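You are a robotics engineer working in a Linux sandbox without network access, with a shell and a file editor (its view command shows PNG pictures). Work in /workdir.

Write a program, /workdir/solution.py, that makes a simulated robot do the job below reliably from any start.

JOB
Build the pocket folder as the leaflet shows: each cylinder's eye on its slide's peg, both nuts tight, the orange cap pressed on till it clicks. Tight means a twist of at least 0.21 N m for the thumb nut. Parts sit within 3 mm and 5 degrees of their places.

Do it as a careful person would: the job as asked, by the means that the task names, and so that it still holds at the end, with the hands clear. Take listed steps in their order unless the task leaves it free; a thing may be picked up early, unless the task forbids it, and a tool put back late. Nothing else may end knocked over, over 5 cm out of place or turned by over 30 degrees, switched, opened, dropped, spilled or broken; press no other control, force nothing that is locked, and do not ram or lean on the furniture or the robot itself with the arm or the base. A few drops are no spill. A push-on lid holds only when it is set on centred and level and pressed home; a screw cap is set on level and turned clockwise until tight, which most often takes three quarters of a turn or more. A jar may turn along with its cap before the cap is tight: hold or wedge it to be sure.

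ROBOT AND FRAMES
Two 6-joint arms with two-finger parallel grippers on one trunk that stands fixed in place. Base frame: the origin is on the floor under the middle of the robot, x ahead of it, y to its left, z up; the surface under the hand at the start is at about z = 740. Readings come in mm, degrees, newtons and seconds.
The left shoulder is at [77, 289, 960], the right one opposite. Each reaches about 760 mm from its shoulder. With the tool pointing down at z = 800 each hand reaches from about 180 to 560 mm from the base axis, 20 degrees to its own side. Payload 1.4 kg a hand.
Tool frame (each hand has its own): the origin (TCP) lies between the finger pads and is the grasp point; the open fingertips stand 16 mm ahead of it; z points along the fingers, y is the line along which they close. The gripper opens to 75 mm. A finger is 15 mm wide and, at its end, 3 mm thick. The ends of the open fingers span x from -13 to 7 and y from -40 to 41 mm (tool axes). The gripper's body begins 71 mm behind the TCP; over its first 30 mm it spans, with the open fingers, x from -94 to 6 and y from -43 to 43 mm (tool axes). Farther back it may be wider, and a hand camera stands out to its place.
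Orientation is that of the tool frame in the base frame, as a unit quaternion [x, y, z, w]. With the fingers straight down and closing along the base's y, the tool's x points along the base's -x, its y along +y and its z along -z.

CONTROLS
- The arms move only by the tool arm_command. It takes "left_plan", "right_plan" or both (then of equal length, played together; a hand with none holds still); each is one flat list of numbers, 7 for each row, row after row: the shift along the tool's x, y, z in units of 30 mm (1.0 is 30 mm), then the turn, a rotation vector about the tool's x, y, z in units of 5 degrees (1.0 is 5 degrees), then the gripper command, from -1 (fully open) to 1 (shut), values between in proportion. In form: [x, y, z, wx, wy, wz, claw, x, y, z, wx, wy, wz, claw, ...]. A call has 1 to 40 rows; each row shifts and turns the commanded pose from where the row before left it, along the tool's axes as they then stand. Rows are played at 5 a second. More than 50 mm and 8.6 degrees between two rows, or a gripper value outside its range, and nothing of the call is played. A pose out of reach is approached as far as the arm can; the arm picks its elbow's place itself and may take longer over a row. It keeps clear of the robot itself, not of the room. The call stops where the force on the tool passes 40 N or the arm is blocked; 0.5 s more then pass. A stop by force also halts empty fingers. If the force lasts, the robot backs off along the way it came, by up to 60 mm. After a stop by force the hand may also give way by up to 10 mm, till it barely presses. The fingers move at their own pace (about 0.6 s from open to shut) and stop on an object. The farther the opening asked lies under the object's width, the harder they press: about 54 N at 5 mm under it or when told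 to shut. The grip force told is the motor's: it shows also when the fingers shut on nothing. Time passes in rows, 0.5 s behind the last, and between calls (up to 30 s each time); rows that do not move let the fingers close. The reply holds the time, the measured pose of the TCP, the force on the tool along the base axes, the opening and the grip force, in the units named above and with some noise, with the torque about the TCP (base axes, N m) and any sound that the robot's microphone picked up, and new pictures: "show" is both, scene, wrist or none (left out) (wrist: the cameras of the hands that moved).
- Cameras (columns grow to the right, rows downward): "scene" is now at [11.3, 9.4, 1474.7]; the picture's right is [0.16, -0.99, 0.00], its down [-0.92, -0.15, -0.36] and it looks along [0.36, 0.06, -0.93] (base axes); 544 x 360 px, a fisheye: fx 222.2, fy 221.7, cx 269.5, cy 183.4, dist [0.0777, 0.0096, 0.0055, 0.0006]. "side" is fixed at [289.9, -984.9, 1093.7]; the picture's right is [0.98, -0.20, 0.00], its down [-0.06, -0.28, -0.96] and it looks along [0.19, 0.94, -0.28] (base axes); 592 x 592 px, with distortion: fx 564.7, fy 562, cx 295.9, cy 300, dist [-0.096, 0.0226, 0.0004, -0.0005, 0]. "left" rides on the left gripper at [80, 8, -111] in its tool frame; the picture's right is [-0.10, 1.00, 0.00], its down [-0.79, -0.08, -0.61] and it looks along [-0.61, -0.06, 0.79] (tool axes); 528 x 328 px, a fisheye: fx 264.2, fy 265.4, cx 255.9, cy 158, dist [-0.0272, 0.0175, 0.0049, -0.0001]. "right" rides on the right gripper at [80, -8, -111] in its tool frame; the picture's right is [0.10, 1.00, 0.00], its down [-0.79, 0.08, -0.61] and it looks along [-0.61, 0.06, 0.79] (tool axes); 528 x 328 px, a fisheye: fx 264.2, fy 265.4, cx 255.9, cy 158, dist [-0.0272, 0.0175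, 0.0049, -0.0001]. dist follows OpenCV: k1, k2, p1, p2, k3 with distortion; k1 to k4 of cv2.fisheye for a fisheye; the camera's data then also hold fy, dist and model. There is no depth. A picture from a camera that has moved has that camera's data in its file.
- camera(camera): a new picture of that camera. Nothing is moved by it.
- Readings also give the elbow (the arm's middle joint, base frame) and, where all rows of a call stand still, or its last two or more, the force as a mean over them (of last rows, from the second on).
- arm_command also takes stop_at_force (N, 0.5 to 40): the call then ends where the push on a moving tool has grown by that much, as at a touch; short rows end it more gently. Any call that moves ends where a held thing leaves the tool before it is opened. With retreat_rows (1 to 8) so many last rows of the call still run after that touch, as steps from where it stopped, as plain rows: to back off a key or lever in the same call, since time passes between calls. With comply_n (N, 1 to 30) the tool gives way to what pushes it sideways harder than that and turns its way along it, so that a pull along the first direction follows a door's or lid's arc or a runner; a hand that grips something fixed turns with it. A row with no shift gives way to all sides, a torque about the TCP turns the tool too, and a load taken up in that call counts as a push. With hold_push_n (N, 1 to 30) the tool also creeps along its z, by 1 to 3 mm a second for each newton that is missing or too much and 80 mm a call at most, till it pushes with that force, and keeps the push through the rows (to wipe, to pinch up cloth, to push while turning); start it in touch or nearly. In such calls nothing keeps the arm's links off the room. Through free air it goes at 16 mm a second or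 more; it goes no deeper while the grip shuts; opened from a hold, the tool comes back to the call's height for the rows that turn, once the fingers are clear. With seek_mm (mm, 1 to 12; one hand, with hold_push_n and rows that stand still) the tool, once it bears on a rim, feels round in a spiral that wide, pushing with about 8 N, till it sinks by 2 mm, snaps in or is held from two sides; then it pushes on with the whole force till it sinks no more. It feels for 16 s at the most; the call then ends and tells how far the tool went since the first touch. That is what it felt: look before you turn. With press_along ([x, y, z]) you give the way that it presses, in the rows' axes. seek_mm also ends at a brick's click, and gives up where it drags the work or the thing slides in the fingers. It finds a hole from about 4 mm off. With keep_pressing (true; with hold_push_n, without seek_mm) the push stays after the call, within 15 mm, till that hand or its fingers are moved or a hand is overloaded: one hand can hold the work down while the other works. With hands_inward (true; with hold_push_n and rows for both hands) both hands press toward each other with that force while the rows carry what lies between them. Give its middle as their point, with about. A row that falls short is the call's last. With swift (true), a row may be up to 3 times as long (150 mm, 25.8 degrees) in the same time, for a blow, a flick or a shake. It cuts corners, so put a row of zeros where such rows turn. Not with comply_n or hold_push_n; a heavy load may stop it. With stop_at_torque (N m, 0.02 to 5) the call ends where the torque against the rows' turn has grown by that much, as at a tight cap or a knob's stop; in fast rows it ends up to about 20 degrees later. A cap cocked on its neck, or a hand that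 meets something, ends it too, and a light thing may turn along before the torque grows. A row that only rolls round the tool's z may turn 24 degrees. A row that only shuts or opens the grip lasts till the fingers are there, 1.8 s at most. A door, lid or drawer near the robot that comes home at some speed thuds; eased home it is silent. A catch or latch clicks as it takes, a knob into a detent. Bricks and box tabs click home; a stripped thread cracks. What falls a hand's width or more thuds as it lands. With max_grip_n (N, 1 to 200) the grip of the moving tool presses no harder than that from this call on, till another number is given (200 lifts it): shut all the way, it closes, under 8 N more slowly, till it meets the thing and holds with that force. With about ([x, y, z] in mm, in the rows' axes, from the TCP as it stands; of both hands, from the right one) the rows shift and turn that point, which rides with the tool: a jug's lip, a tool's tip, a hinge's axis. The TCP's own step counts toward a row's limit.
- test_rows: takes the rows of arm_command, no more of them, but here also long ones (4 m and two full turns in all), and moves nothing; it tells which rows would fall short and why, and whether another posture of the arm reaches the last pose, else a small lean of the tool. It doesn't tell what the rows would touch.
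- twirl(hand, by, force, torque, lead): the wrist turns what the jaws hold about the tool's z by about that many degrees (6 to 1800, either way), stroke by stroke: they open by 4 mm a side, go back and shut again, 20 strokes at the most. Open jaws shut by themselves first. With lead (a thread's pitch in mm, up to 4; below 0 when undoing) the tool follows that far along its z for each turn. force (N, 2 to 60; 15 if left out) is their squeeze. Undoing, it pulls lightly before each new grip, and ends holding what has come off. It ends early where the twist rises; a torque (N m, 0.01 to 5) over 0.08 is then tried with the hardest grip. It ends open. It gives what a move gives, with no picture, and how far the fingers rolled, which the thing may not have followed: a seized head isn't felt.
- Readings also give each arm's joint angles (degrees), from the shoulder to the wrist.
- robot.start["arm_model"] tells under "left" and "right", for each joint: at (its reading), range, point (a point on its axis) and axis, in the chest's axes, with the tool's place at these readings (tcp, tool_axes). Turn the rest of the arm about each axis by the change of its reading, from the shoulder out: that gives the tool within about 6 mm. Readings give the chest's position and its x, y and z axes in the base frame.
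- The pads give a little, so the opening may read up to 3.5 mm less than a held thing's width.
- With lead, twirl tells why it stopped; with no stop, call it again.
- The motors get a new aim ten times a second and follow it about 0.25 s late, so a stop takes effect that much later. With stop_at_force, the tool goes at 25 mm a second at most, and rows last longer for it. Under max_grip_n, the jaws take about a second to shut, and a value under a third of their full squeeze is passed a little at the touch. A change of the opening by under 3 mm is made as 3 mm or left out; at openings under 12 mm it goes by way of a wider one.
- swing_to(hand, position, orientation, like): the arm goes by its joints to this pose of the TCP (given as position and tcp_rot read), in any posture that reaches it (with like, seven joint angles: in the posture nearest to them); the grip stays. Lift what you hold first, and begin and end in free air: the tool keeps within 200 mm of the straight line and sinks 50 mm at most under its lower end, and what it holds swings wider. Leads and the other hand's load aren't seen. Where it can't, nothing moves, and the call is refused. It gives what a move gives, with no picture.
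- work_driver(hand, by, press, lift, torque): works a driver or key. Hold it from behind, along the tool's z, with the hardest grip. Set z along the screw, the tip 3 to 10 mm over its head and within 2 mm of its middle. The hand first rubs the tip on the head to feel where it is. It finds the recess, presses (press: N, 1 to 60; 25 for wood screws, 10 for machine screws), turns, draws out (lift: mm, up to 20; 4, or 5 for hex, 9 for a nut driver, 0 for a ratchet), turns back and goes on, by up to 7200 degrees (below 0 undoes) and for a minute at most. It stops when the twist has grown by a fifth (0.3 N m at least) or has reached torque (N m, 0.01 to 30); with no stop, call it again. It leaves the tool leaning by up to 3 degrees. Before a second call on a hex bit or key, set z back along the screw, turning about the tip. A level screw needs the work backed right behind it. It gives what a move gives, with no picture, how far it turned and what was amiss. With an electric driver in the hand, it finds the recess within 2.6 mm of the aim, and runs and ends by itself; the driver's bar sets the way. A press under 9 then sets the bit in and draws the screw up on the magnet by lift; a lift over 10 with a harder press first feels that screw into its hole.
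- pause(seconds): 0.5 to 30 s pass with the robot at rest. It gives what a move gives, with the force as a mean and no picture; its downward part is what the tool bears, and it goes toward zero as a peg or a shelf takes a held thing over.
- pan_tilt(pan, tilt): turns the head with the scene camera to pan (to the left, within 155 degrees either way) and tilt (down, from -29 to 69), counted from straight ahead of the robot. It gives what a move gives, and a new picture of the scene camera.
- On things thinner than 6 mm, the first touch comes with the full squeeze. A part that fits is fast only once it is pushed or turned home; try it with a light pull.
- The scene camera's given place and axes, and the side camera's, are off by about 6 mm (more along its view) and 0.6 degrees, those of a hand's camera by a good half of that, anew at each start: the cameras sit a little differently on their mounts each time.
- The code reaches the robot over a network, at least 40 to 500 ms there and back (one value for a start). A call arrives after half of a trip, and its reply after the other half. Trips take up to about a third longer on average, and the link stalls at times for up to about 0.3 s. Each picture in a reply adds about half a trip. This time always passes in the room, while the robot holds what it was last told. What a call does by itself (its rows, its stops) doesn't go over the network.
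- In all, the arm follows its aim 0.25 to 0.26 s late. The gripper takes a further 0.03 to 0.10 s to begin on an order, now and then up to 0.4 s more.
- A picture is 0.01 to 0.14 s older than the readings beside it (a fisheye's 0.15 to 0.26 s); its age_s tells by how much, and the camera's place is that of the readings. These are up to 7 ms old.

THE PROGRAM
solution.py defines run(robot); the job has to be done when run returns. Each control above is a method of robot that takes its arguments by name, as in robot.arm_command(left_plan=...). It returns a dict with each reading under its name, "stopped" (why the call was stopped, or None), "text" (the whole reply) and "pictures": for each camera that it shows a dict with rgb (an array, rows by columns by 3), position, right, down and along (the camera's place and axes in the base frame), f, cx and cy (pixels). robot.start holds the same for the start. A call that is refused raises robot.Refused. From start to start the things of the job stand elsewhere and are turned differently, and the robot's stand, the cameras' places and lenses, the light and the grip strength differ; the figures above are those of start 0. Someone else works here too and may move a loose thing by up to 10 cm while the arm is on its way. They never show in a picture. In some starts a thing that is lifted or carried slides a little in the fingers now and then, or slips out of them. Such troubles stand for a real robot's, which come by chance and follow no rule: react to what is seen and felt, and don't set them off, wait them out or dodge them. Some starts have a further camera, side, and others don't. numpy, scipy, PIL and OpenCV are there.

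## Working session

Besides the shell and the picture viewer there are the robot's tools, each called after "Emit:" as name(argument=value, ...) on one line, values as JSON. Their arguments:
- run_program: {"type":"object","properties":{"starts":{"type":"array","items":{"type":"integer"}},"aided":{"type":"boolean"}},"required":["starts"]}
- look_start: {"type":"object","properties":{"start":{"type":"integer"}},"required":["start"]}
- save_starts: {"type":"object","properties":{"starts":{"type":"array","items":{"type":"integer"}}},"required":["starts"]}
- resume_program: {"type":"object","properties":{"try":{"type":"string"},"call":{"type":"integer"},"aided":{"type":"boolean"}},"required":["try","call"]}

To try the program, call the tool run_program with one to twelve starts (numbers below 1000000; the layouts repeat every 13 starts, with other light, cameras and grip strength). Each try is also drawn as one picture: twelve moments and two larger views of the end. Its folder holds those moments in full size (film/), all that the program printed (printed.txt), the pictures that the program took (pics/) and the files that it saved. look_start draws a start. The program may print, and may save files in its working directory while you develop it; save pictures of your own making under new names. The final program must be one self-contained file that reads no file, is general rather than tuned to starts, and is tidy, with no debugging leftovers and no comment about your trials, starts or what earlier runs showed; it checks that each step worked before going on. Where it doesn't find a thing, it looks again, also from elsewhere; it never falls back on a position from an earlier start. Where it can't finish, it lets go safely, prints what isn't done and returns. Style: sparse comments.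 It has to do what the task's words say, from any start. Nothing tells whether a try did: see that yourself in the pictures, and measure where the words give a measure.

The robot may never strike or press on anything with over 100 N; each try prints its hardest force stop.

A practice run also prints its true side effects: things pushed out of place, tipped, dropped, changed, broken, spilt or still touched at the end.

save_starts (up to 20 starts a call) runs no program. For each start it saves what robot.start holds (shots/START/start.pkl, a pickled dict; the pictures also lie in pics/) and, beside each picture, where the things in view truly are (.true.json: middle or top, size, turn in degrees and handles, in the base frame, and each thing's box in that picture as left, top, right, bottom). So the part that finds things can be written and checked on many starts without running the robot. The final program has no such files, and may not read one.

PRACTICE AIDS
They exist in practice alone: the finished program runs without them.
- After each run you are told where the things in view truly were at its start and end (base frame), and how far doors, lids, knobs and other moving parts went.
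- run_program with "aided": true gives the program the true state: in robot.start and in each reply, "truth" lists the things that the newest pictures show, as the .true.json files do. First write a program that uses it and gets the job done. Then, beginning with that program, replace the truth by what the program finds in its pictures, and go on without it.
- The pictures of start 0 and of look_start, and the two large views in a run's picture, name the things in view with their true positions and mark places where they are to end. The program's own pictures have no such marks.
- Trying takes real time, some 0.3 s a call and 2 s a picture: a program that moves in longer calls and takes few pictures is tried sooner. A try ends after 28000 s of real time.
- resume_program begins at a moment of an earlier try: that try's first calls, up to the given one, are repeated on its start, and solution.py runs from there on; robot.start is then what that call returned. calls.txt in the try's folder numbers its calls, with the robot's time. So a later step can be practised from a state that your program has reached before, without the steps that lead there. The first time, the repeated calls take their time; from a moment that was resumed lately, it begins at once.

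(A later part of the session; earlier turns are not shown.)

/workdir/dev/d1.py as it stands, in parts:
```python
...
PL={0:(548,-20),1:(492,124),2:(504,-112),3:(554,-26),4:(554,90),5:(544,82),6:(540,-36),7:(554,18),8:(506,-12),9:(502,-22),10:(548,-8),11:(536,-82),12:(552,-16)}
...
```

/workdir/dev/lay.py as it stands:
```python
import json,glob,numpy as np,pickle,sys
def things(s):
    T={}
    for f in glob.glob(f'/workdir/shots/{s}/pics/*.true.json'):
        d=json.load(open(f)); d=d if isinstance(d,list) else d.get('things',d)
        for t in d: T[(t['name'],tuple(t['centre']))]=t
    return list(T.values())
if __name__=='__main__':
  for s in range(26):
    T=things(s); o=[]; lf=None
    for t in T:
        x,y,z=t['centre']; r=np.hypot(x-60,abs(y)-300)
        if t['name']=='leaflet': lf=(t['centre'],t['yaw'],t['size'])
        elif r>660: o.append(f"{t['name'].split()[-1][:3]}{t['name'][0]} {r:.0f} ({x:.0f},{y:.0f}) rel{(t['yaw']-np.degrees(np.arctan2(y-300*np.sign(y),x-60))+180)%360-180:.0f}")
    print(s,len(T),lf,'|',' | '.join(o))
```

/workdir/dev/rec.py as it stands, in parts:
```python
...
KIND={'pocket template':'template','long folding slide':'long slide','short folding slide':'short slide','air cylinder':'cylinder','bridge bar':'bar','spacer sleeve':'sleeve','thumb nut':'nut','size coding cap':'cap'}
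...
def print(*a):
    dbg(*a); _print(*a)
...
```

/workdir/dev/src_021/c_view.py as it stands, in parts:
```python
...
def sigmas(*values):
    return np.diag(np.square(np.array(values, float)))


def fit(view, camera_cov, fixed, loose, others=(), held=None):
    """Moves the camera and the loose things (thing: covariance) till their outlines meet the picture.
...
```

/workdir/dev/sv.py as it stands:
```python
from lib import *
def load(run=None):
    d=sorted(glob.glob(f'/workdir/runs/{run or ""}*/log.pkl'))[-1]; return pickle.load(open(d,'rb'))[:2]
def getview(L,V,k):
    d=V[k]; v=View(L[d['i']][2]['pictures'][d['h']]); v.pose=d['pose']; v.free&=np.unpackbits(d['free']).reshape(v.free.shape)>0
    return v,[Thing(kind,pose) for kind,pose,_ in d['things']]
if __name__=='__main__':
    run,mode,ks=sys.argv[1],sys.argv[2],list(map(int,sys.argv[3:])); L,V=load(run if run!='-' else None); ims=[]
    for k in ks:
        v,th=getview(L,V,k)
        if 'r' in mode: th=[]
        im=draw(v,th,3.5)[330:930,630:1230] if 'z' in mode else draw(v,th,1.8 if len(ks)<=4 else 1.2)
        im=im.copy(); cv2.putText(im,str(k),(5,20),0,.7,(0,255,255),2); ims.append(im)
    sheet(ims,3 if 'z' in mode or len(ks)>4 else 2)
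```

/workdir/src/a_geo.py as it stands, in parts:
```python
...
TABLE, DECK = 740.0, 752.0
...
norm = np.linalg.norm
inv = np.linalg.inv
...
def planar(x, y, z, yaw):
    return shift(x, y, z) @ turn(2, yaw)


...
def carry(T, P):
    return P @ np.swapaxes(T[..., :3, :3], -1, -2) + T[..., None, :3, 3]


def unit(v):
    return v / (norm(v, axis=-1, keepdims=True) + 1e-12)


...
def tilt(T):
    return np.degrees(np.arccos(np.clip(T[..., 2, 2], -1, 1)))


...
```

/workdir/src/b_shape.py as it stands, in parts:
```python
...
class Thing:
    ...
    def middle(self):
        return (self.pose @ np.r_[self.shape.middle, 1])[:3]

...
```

View /workdir/v/a.png

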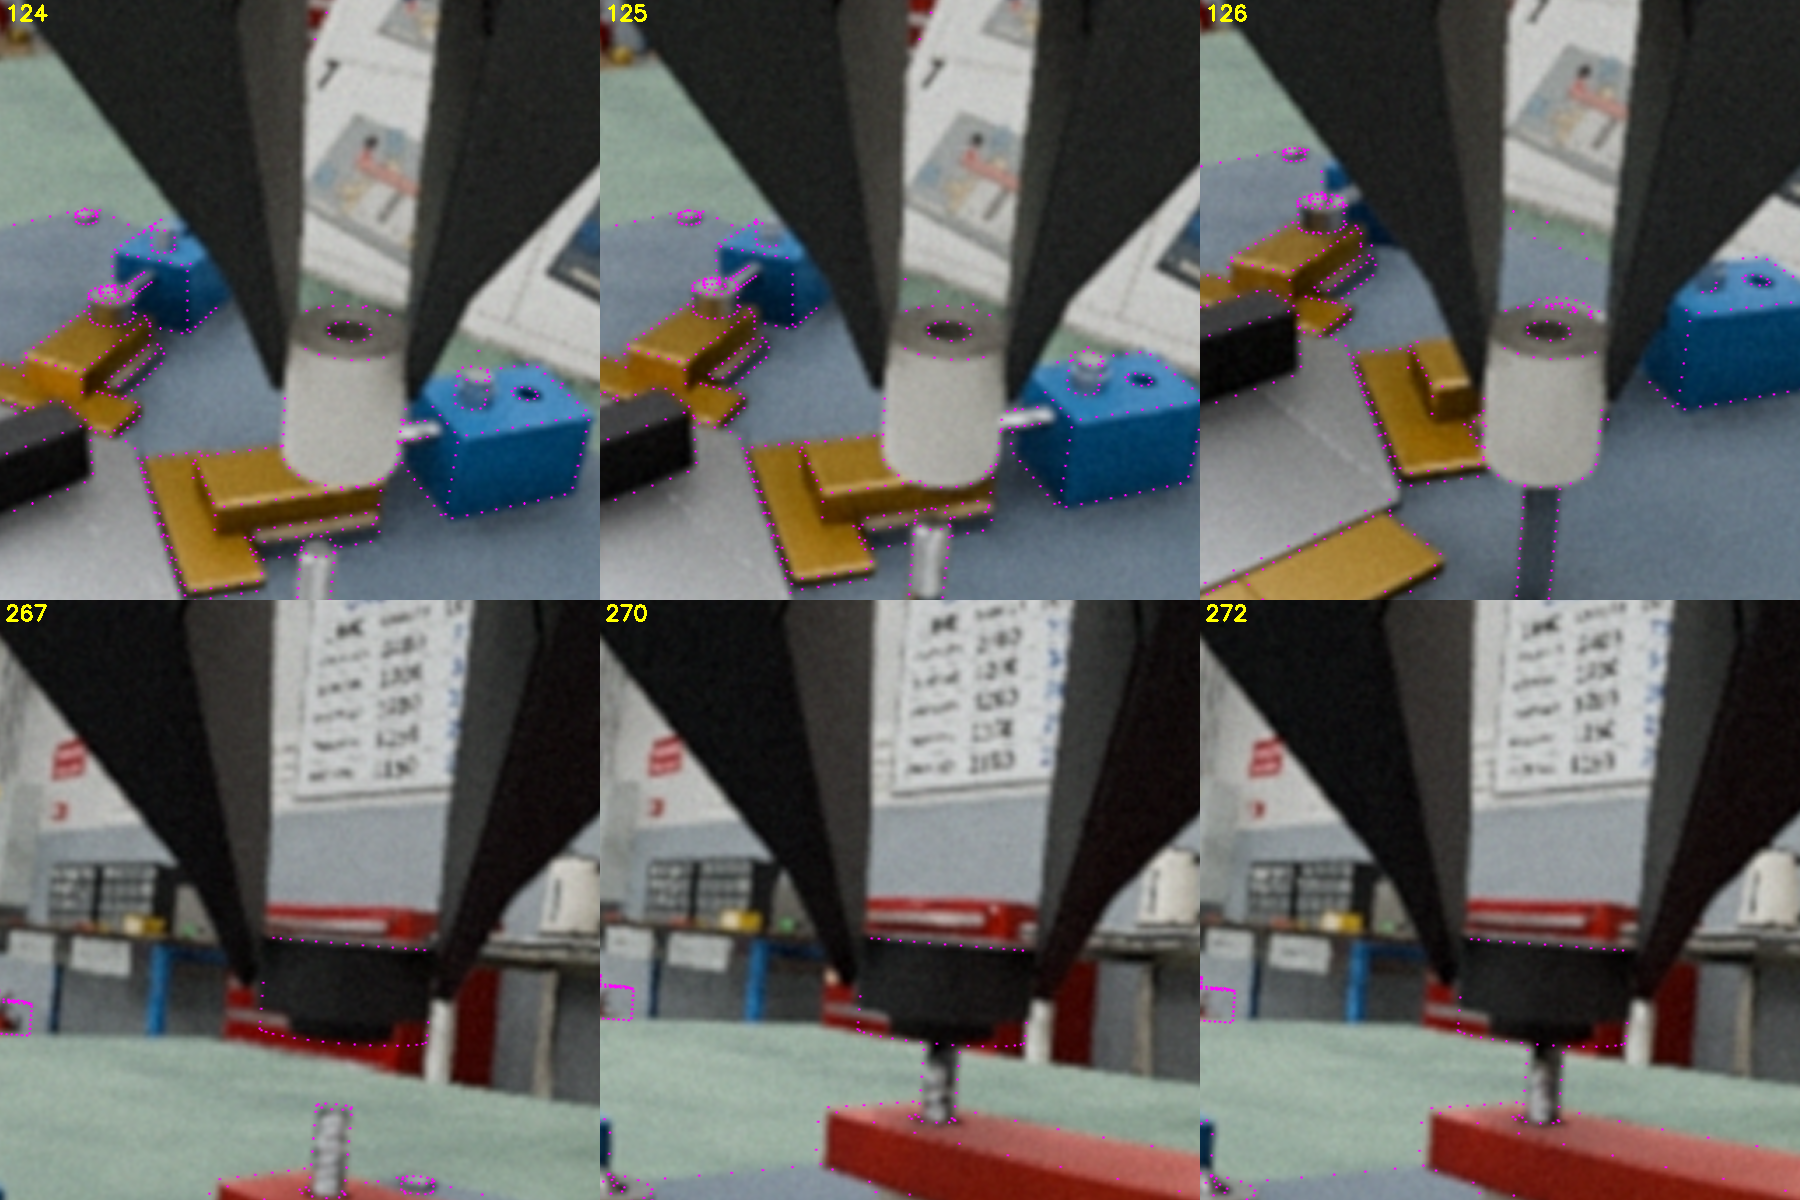

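```bash
cd /workdir/dev; cat > b2.py <<'E'
from sv import *
from d1 import PL
run=sys.argv[1]; s=int(run.split('start')[1])%13; L,V=load(run); kind0=sys.argv[2]
P=planar(round((PL[s][0]+2.3)/50)*50-2.3,round((PL[s][1]+20)/50)*50-20,DECK,0); o=[]
for k in range(int(sys.argv[3]),int(sys.argv[4])):
    d=V[k]; r=L[d['i']][2]; plate=d['things'][0][1]
    for kind,pose,sup in d['things'][2:]:
        t=Thing(kind,pose)
        if kind==kind0 and sup and norm(t.middle-d['pose'][:3,3])<200:
            tr=[x for x in r.get('truth',[]) if KIND.get(x['name'])==kind]
            x=min(tr,key=lambda x:norm(np.array(x['centre'])-t.middle)); e=carry(P@inv(plate),t.middle[None])[0]-x['centre']; to=unit(t.middle-d['pose'][:3,3]); h=unit(to*[1,1,0])
            v,th=getview(L,V,k); me=min([u for u in th if u.kind==kind],key=lambda u:norm(u.middle-t.middle))
            for _ in range(2): fit(v,np.zeros((6,6)),[],{me:sigmas(3,3,3,.5,.5,0)},th)
            o.append(f'{k}: {e@h:.1f}/{e[2]:.1f} d{norm(t.middle-d["pose"][:3,3]):.1f} free{norm(me.middle-d["pose"][:3,3]):.1f} t{x["tilt"]}/{tilt(pose):.0f}')
print(' | '.join(o))
E
python3 b2.py 024_start4 sleeve 120 134; python3 b2.py 024_start4 nut 180 200;  python3 b2.py 024_start1 cap 220 230; python3 sv.py 024_start4 z 184 186 188 190 195 198
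```

```text
121: 1.9/-0.3 d179.0 free178.2 t0/0 | 122: 0.8/-0.3 d143.8 free143.6 t0/0 | 123: 0.4/-0.3 d140.8 free140.7 t1/0 | 124: -1.6/0.4 d140.4 free138.6 t1/1 | 125: -0.9/1.4 d140.1 free139.4 t2/1 | 126: -1.6/0.9 d140.0 free140.0 t1/0 | 127: -1.8/1.0 d139.9 free139.7 t1/0 | 128: -1.6/1.0 d140.0 free140.3 t1/0 | 129: -1.5/1.0 d140.1 free140.2 t1/0 | 130: -1.9/1.0 d139.9 free139.2 t2/1 | 131: -1.6/1.1 d139.8 free139.5 t2/1 | 132: -1.6/1.2 d139.6 free139.1 t1/0 | 133: -1.8/0.9 d139.6 free139.6 t2/1
181: 0.2/0.4 d170.0 free169.1 t0/0 | 182: 0.9/0.4 d144.6 free144.4 t0/0 | 183: 2.1/-0.6 d145.0 free147.0 t0/0 | 184: 0.3/0.3 d145.1 free145.2 t0/0 | 185: 1.6/0.3 d145.3 free154.0 t1/1 | 186: 2.0/-0.4 d145.5 free159.1 t0/0 | 187: 1.7/1.2 d145.5 free148.6 t1/1 | 188: 2.6/0.6 d146.6 free146.8 t1/2 | 189: 2.0/-0.9 d146.8 free151.3 t0/1 | 190: 2.4/-1.1 d146.9 free159.8 t1/0 | 191: 2.6/-0.6 d147.0 free159.5 t0/1 | 192: 2.2/-0.1 d147.2 free158.7 t0/1 | 193: 2.9/-1.5 d147.2 free151.0 t0/1 | 194: 6.0/-2.9 d150.5 free149.0 t0/1 | 195: 5.2/-2.5 d150.5 free159.3 t1/1 | 196: 5.8/-1.7 d150.7 free150.9 t1/6 | 197: 6.0/-1.8 d150.9 free151.0 t1/6 | 198: 7.3/-1.1 d151.0 free151.6 t8/1 | 199: 7.1/-1.1 d151.0 free151.3 t8/1
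222: -0.5/-1.0 d187.5 free185.1 t0/0 | 223: -1.1/-1.0 d149.5 free148.9 t0/0 | 224: -0.3/-1.0 d146.6 free145.5 t0/0 | 225: -1.4/2.0 d146.4 free145.4 t0/0 | 226: -1.9/2.2 d146.1 free145.2 t2/1 | 227: -1.7/2.1 d146.0 free145.4 t1/1 | 228: -1.4/2.1 d146.0 free146.1 t1/0 | 229: -1.9/2.3 d146.0 free145.9 t1/0
```

View /workdir/v/a.png

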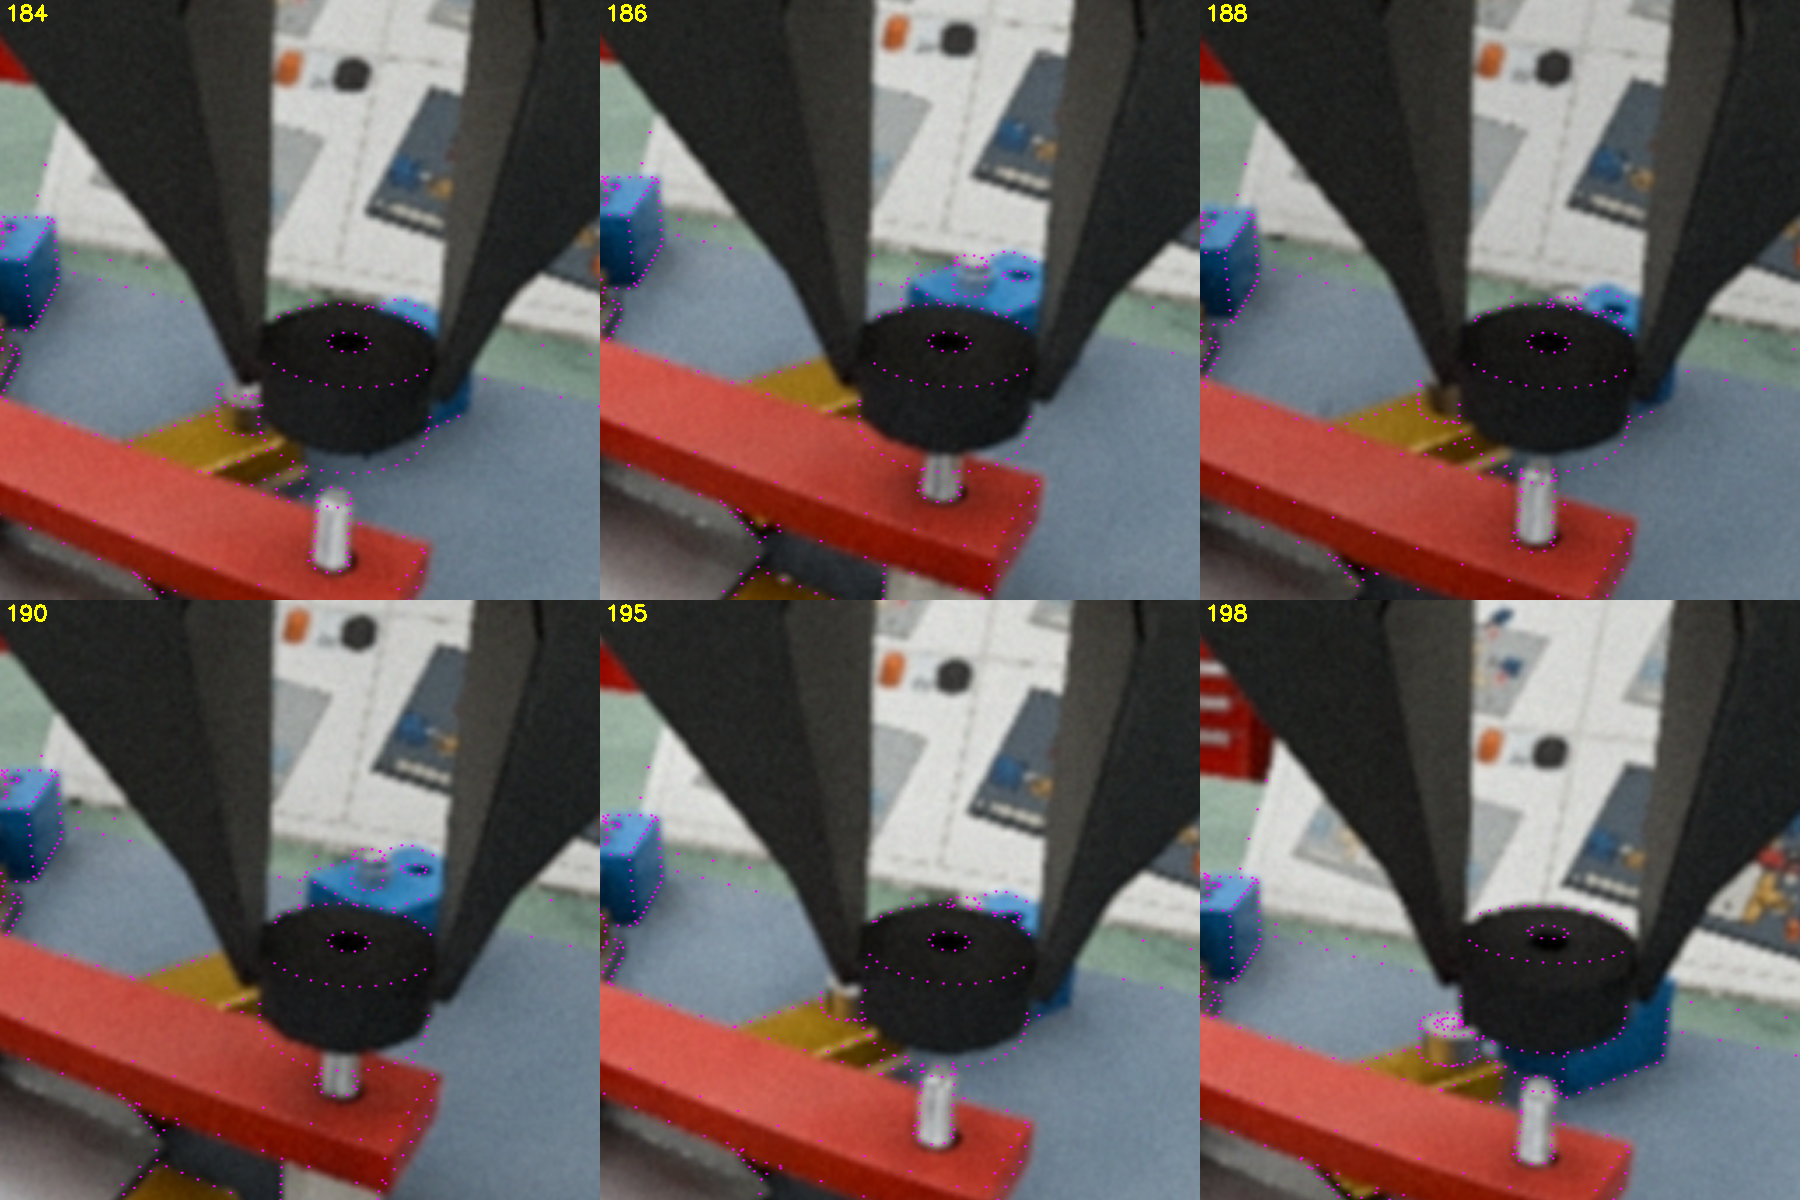

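```bash
cd /workdir; ls; ls dev runs src; wc -l src/*.py dev/*.py
```

```text
dev
pics
runs
shots
solution.py
src
start0
v
dev:
_res.py
b1.py
b2.py
ba.pkl
ba.py
c1.py
c2.py
cam0.py
col.pkl
crop.py
d1.py
e1.py
e2.py
e3.py
e4.py
e5.py
e6.py
e7.py
e8.py
f1.py
f2.py
f3.py
full.py
h1.py
h2.py
h3.py
h4.py
j1.py
k0.py
k1.py
kin.py
kin_.py
lay.py
lay2.py
lib.py
m1.py
m2.py
masks.pkl
mk.sh
mont.py
mov0.py
n1.py
n2.py
n3.py
p1.py
p2.py
p3.py
p4.py
p5.py
p6.py
rec.py
res.sh
shapes0.py
src_021
sum.py
sv.py
t1.py
t2.py
t3.py
t4.py
t5.py
t6.py
t7.py
tx.py
views.pkl
vis0.py

runs:
002_start1
003_start0
004_start0
005_start0
006_start0
008_start0
009_start1
010_start1
011_start0
012_start21
012_start8
013_start0
013_start1
013_start10
013_start11
013_start2
013_start3
013_start4
013_start5
013_start6
013_start7
013_start8
013_start9
014_start0
015_start0
015_start1
016_start0
017_start0
018_start0
019_start0
020_start0
021_start0
022_start10
022_start11
022_start12
022_start3
022_start4
022_start5
022_start6
022_start7
023_start10
023_start4
023_start5
023_start6
024_start1
024_start2
024_start3
024_start4
024_start5
024_start6

src:
a_geo.py
b_shape.py
c_view.py
d_find.py
e_arm.py
f_plan.py
g_job.py
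h_run.py
   117 src/a_geo.py
   213 src/b_shape.py
   194 src/c_view.py
   141 src/d_find.py
   261 src/e_arm.py
   164 src/f_plan.py
   571 src/g_job.py
     8 src/h_run.py
     4 dev/_res.py
    21 dev/b1.py
    15 dev/b2.py
    51 dev/ba.py
    33 dev/c1.py
     9 dev/c2.py
    21 dev/cam0.py
    12 dev/crop.py
    24 dev/d1.py
    24 dev/e1.py
    19 dev/e2.py
    27 dev/e3.py
    19 dev/e4.py
    56 dev/e5.py
    17 dev/e6.py
    17 dev/e7.py
    16 dev/e8.py
    10 dev/f1.py
    41 dev/f2.py
     8 dev/f3.py
     5 dev/full.py
     6 dev/h1.py
     8 dev/h2.py
     7 dev/h3.py
    22 dev/h4.py
    12 dev/j1.py
    18 dev/k0.py
    19 dev/k1.py
    39 dev/kin.py
    31 dev/kin_.py
    15 dev/lay.py
     6 dev/lay2.py
    22 dev/lib.py
    12 dev/m1.py
    19 dev/m2.py
    13 dev/mont.py
    37 dev/mov0.py
    44 dev/n1.py
    71 dev/n2.py
    12 dev/n3.py
    34 dev/p1.py
    16 dev/p2.py
    10 dev/p3.py
    12 dev/p4.py
    11 dev/p5.py
    14 dev/p6.py
    51 dev/rec.py
    42 dev/shapes0.py
    18 dev/sum.py
    14 dev/sv.py
    11 dev/t1.py
    19 dev/t2.py
    41 dev/t3.py
    28 dev/t4.py
     8 dev/t5.py
    23 dev/t6.py
    16 dev/t7.py
     7 dev/tx.py
   141 dev/vis0.py
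  3047 total
```

```bash
cd /workdir; cat src/a_geo.py src/b_shape.py
```

```text
"""Builds the pocket folder: template, slides, cylinders, sleeves, bar, nuts and cap.

Lengths are in mm, angles in degrees; a pose is a 4 x 4 matrix in the base frame.
"""
import re
from functools import cache
from itertools import product

import cv2
import numpy as np
from scipy.linalg import block_diag
from scipy.spatial import ConvexHull
from scipy.spatial.transform import Rotation

TABLE, DECK = 740.0, 752.0
UP = np.array([0.0, 0.0, 1.0])
SIDE = {"left": 1.0, "right": -1.0}
LOW = np.array([-148.0, -88, 14, -88, 2, -118])
HIGH = np.array([173.0, 118, 175, 88, 178, 118])
FLIP = np.diag([-1.0, 1, -1, 1])
norm = np.linalg.norm
inv = np.linalg.inv


class Trouble(Exception):
    pass


# ---------------------------------------------------------------- geometry

def turn(axis, degrees):
    a = np.radians(np.asarray(degrees, float))
    i, j = (axis + 1) % 3, (axis + 2) % 3
    T = np.zeros(a.shape + (4, 4))
    T[..., axis, axis] = T[..., 3, 3] = 1
    T[..., i, i] = T[..., j, j] = np.cos(a)
    T[..., j, i] = np.sin(a)
    T[..., i, j] = -T[..., j, i]
    return T


def shift(x=0.0, y=0.0, z=0.0):
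    T = np.tile(np.eye(4), np.broadcast(x, y, z).shape + (1, 1))
    T[..., 0, 3], T[..., 1, 3], T[..., 2, 3] = x, y, z
    return T


def planar(x, y, z, yaw):
    return shift(x, y, z) @ turn(2, yaw)


def twist(v):
    v = np.asarray(v, float)
    T = shift(v[..., 0], v[..., 1], v[..., 2])
    T[..., :3, :3] = Rotation.from_rotvec(np.radians(v[..., 3:])).as_matrix()
    return T


def untwist(T):
    return np.concatenate([T[..., :3, 3], np.degrees(Rotation.from_matrix(T[..., :3, :3]).as_rotvec())], -1)


def carry(T, P):
    return P @ np.swapaxes(T[..., :3, :3], -1, -2) + T[..., None, :3, 3]


def unit(v):
    return v / (norm(v, axis=-1, keepdims=True) + 1e-12)


def bearing(v):
    return np.degrees(np.arctan2(v[..., 1], v[..., 0]))


def wrap(degrees):
    return (degrees + 180) % 360 - 180


def tilt(T):
    return np.degrees(np.arccos(np.clip(T[..., 2, 2], -1, 1)))


def pointing(heading, lean, roll=0.0):
    return turn(2, heading) @ turn(1, -np.asarray(lean, float)) @ turn(2, roll) @ FLIP


def links(s, q):
    """Frames of the shoulder, the elbow, the fourth joint, the wrist and the tool."""
    q = np.moveaxis(q, -1, 0)
    shoulder = planar(60, 300 * s, 960, -s * q[0]) @ shift(20) @ turn(1, q[1])
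    elbow = shoulder @ shift(z=264) @ turn(1, q[2] - 90)
    fourth = elbow @ shift(245, 0, 60) @ turn(1, q[3] - 90)
    wrist = fourth @ shift(z=-74) @ turn(0, s * (q[4] - 90))
    return shoulder, elbow, fourth, wrist, wrist @ turn(2, s * q[5]) @ FLIP @ shift(44, 0, 166.3)


def forward(s, q):
    return links(s, q)[4]


def inverse(s, T):
    """Joint angles for a tool pose; out of reach, the elbow's angle falls under its limit."""
    w = (T @ [-44, 0, -166.3, 1])[..., :3] - [60, 300 * s, 960]
    azimuth = bearing(w)
    A = turn(2, -azimuth) @ T @ FLIP
    pitch = np.arctan2(A[..., 0, 2], A[..., 2, 2])
    r = np.hypot(w[..., 0], w[..., 1]) - 20 + 74 * np.sin(pitch)
    z = w[..., 2] + 74 * np.cos(pitch)
    a, b = 264.0, np.hypot(245, 60)
    bend = np.arccos(np.clip((r * r + z * z - a * a - b * b) / (2 * a * b), -1, 1))
    q2 = np.arctan2(r, z) - np.arctan2(b * np.sin(bend), a + b * np.cos(bend))
    q3 = bend + np.arctan2(60, 245) - np.maximum(np.hypot(r, z) - a - b, 0) / 30
    q5 = np.pi / 2 - s * np.arcsin(np.clip(A[..., 1, 2], -1, 1))
    q6 = s * np.arctan2(A[..., 1, 0], A[..., 1, 1])
    return np.degrees(np.stack([-s * np.radians(azimuth), q2, q3, pitch + np.pi - q2 - q3, q5, q6], -1))


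# ---------------------------------------------------------------- shapes

class Shape:
    """Convex solids, with points along their edges for fitting and for clearance."""

    def __init__(self, step=3.0):
        self.step = step
        self.edges, self.rounds, self.planes, self.corners, self.paints, self.cloud = [], [], [], [], [], []

    def along(self, a, b, step):
        count = max(1, int(norm(b - a) / step))
        return a + (np.arange(count)[:, None] + 0.5) / count * (b - a)

    def edge(self, points, tangent, face, other):
        self.edges.append(np.hstack(np.broadcast_arrays(points, tangent, face, other)))

    def solid(self, corners, paint="", sharp=True):
        hull = ConvexHull(np.array(corners, float))
        self.planes.append(np.unique(hull.equations.round(4) + 0.0, axis=0))
        self.corners.append(hull.points)
        self.paints.append(paint)
        self.cloud.append(hull.points)
        for i, neighbours in enumerate(hull.neighbors):
            for j in neighbours[neighbours > i]:
                face, other = hull.equations[[i, j], :3]
                if face @ other < 0.999:
                    a, b = hull.points[np.intersect1d(hull.simplices[i], hull.simplices[j])]
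                    self.cloud.append(self.along(a, b, 2 * self.step))
                    if sharp and norm(b - a) > 4:
                        self.edge(self.along(a, b, self.step * (1 + norm(b - a) / 120)), unit(b - a), face, other)

    def prism(self, outline, z0, z1, paint="", at=np.eye(4), sharp=True):
        self.solid(carry(at, np.array([(x, y, z) for x, y in outline for z in (z0, z1)], float)), paint, sharp)

    def box(self, x0, x1, y0, y1, z0, z1, paint="", at=np.eye(4), sharp=True):
        self.prism([(x0, y0), (x1, y0), (x1, y1), (x0, y1)], z0, z1, paint, at, sharp)

    def ring(self, x, y, r, z, up=1, hole=False):
        a = np.linspace(0, 2 * np.pi, max(10, int(8 * r / self.step)), endpoint=False)
        out = np.c_[np.cos(a), np.sin(a), 0 * a]
        self.edge(out * r + [x, y, z], np.cross(UP, out), UP * up, UP * up if hole else out)

    def tube(self, a, b, r, paint=""):
        a, b = np.array(a, float), np.array(b, float)
        axis = unit(b - a)
        self.rounds.append(np.hstack(np.broadcast_arrays(self.along(a, b, 0.7 * self.step), axis, np.full(3, float(r)))))
        across = np.cross(axis, [0, 1, 0])
        w = np.arange(12) * np.pi / 6
        rim = r * (np.outer(np.cos(w), across) + np.outer(np.sin(w), np.cross(axis, across)))
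        self.solid(np.vstack([a + rim, b + rim]), paint, False)

    def pillar(self, x, y, r, z0, z1, paint=""):
        self.tube((x, y, z0), (x, y, z1), r, paint)
        self.ring(x, y, r, z1)
        self.ring(x, y, r, z0, -1)

    def bore(self, x, y, r, z0, z1):
        self.ring(x, y, r, z1, 1, True)
        self.ring(x, y, r, z0, -1, True)

    def finish(self):
        self.edges = np.vstack(self.edges + [np.zeros((0, 12))])
        self.rounds = np.vstack(self.rounds + [np.zeros((0, 9))])
        self.cloud = np.vstack(self.cloud)
        most = max(map(len, self.planes))
        self.planes = np.array([np.resize(p, (most, 4)) for p in self.planes])
        self.centres = np.array([c.mean(0) for c in self.corners])
        self.radii = np.array([norm(c - c.mean(0), axis=1).max() for c in self.corners])
        self.middle = (self.cloud.min(0) + self.cloud.max(0)) / 2
        self.radius = norm(self.cloud - self.middle, axis=1).max()
        return self

    def contour(self, eye):
        """Points and tangents of the edges that face the eye."""
        to_eye = eye - self.edges[:, :3]
        front = np.maximum((to_eye * self.edges[:, 6:9]).sum(1), (to_eye * self.edges[:, 9:]).sum(1)) > 0
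        centre, axis, r = self.rounds[:, :3], self.rounds[:, 3:6], self.rounds[:, 6:7]
        v = eye - centre
        v -= axis * (v * axis).sum(1, keepdims=True)
        k = np.minimum(r / (norm(v, axis=1, keepdims=True) + 1e-9), 1)
        aside = np.cross(axis, unit(v)) * np.sqrt(1 - k * k)
        points = [self.edges[front, :3], centre + r * (k * unit(v) + aside), centre + r * (k * unit(v) - aside)]
        return np.vstack(points), np.vstack([self.edges[front, 3:6], axis, axis])

    def hides(self, eye, points, grow):
        ray, to = unit(points - eye), self.centres - eye
        p, s = np.nonzero((to * to).sum(1) - np.maximum(ray @ to.T, 0) ** 2 < (self.radii + 2) ** 2)
        slope = np.einsum("nfk,nk->nf", self.planes[s, :, :3], points[p] - eye)
        t = (grow - self.planes @ np.r_[eye, 1])[s] / np.where(np.abs(slope) < 1e-9, 1e-9, slope)
        enter, leave = np.where(slope <= -1e-9, t, -1e9).max(1), np.where(slope > -1e-9, t, 1e9).min(1)
        return np.isin(np.arange(len(points)), p[(enter < leave) & (enter < 1) & (leave > 0)])

    def distance(self, points, far):
        points = points[norm(points - self.middle, axis=1) < self.radius + far]
        p, s = np.nonzero(norm(points[:, None] - self.centres, axis=2) < self.radii + far)
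        heights = np.einsum("nfk,nk->nf", self.planes[s, :, :3], points[p]) + self.planes[s, :, 3]
        return heights.max(1).min(initial=far)


POSTS = [planar(-56.8, 162.1, 0, 90), planar(-56.8, -162.1, 0, -90),
         planar(102.5, 74.6, 0, 25.8), planar(102.5, -74.6, 0, -25.8)]
STUDS = [(-2.7, 98.05), (-2.7, -98.05)]
STUD_TOP, PLATE_HALF = 46.0, (130.7, 184.7)
KNOB = (-104.7, -135.1)
CYLINDER_HOLE, CYLINDER_EYE, SLIDE_PEG = 24.5, -29.5, 17.9


def make_shapes():
    names = "plate", "leaflet", "template", "long slide", "short slide", "cylinder", "sleeve", "bar", "nut", "cap"
    shapes = {name: Shape(4.0 if name == "leaflet" else 3.0) for name in names}
    s = shapes["plate"]
    s.box(-130.7, 130.7, -184.7, 184.7, -12, 0, "deck")
    label = np.array([[-120.9, 80.4, 0], [-104, 80.4, 0], [-104, 155.7, 0], [-120.9, 155.7, 0]])
    for a, b in zip(label, np.roll(label, 1, 0)):
        s.edge(s.along(a, b, 4), unit(b - a), UP, UP)
    s.prism(label[:, :2], -1, 0, sharp=False)
    for k, (x, y) in zip((1, -1), STUDS):
        s.pillar(117.8, 170 * k, 5, 0, 3.4)
        s.pillar(-117.8, 170 * k, 5, 0, 3.4)
        s.pillar(-87.7, 38 * k, 3.8, 0, 8.3)
        s.pillar(x, y, 2.85, 0, STUD_TOP)
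    for post in POSTS:
        s.pillar(*post[:2, 3], 2.9, 0, 19.4)
        s.box(-79.5, -47.9, 12, 16.7, 0, 5.6, at=post)
        s.box(-79.5, -47.9, -16.7, -12, 0, 5.6, at=post)
    s.pillar(*KNOB, 5.7, 0, 9.5)
    shapes["leaflet"].solid([(x, y, z) for y in (-210, 210) for x, z in ((0, 0), (152.5, 264), (190, 0))])
    s = shapes["template"]
    s.prism([(-61.9, -68.8), (61.9, -68.8), (61.9, 38.4), (0, 68.8), (-61.9, 38.4)], 0, 2.7, "white")
    s.box(-7.5, 7.5, -40.4, 50.4, 2.7, 20, "black")
    s.bore(38, -46, 4.6, 0, 2.7)
    s.bore(-38, -46, 4.6, 0, 2.7)
    for name, half in ("long slide", 48), ("short slide", 26.9):
        s = shapes[name]
        s.box(-26.5, -8.4, -half, half, 0, 3.2, "brass")
        s.box(-15.9, 26.4, -10.75, 10.75, 0, 13.3, "brass")
        s.pillar(SLIDE_PEG, 0, 2.6, 13.3, 24.2)
    s = shapes["cylinder"]
    s.box(-3.3, 36.4, -14.8, 14.8, 0, 25.5, "blue")
    s.bore(CYLINDER_HOLE, 0, 3.55, 0, 25.5)
    s.pillar(7.4, 0, 4.1, 25.5, 33.7)
    s.pillar(CYLINDER_EYE, 0, 7.2, 14.7, 22.7)
    s.bore(CYLINDER_EYE, 0, 3.45, 14.7, 22.7)
    s.tube((CYLINDER_EYE + 7.2, 0, 19), (-3.3, 0, 19), 2.1)
    s = shapes["bar"]
    s.box(-111.9, 111.9, -11.9, 11.9, 0, 9.4, "red")
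    s.bore(98.05, 0, 3.7, 0, 9.4)
    s.bore(-98.05, 0, 3.7, 0, 9.4)
    for name, r, height, paint in ("sleeve", 9, 21.4, "white"), ("nut", 13.6, 14.75, "black"):
        shapes[name].pillar(0, 0, r, 0, height, paint)
        shapes[name].bore(0, 0, 3.2, 0, height)
    shapes["cap"].pillar(0, 0, 9.8, 0, 22, "orange")
    return {name: s.finish() for name, s in shapes.items()}


SHAPES = make_shapes()
HANDS = {}
# A finger's sections from its tip back: z, least x, inner y, outer y.
FINGER = [(16, -3, 0, 2.8), (-10.9, -30, 0.9, 7.5), (-42, -66, 3, 20.5), (-50, -95, 3, 22), (-68, -95, 3, 22)]


def hand_shape(side, opening):
    key = side, round(opening)
    if key not in HANDS:
        s = Shape(2.5)
        for k in 1, -1:
            for pair in zip(FINGER, FINGER[1:]):
                s.solid([(x, k * (key[1] / 2 + y), z) for z, least, *ys in pair for x in (least, 7) for y in ys], "finger", False)
        s.step = 5.0
        s.box(-95, 7, -43, 43, -85, -66, "body", sharp=False)
        s.box(-95, -16, -28, 28, -190, -85, sharp=False)
        s.box(-16, 80, 8 * side - 5, 8 * side + 5, -124, -113, sharp=False)
        s.step = 2.5
        s.box(-12, 12, -13, 13, -24, 0, at=shift(80, 8 * side, -110.4) @ turn(1, -37.8), sharp=False)
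        HANDS[key] = s.finish()
    return HANDS[key]


def finger_outline(opening):
    """The edges of the fingers that the hand's own camera sees against the room."""
    s = Shape(2.0)
    s.box(-1, 1, -1, 1, -200, -198, sharp=False)
    line = np.array([(-44, 2.6, -23.5), (-29, 0.95, -10), (-3, -0.15, 16), (7, 0.25, 16), (7, 2.8, 16), (7, 7.5, -10.9), (7, 20.5, -42)])
    for k in 1, -1:
        points = (line + [0, opening / 2, 0]) * [1, k, 1]
            s.edge(s.along(a, b, s.step), unit(b - a), -UP, -UP)
    return s.finish()


class Thing:
    def __init__(self, kind, pose, shape=None, quality=0.0):
        self.kind, self.pose, self.shape = kind, pose, shape or SHAPES[kind]
        self.seat, self.quality = None, quality

    @property
    def middle(self):
        return (self.pose @ np.r_[self.shape.middle, 1])[:3]

    def at(self, pose):
        return Thing(self.kind, pose, self.shape)


def clearance(thing, others, far=12.0):
    least = far
    for other in others:
        if norm(thing.middle - other.middle) < thing.shape.radius + other.shape.radius + least:
            T = inv(other.pose) @ thing.pose
            least = other.shape.distance(carry(T, thing.shape.cloud), least)
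            least = thing.shape.distance(carry(inv(T), other.shape.cloud), least)
    return least
```

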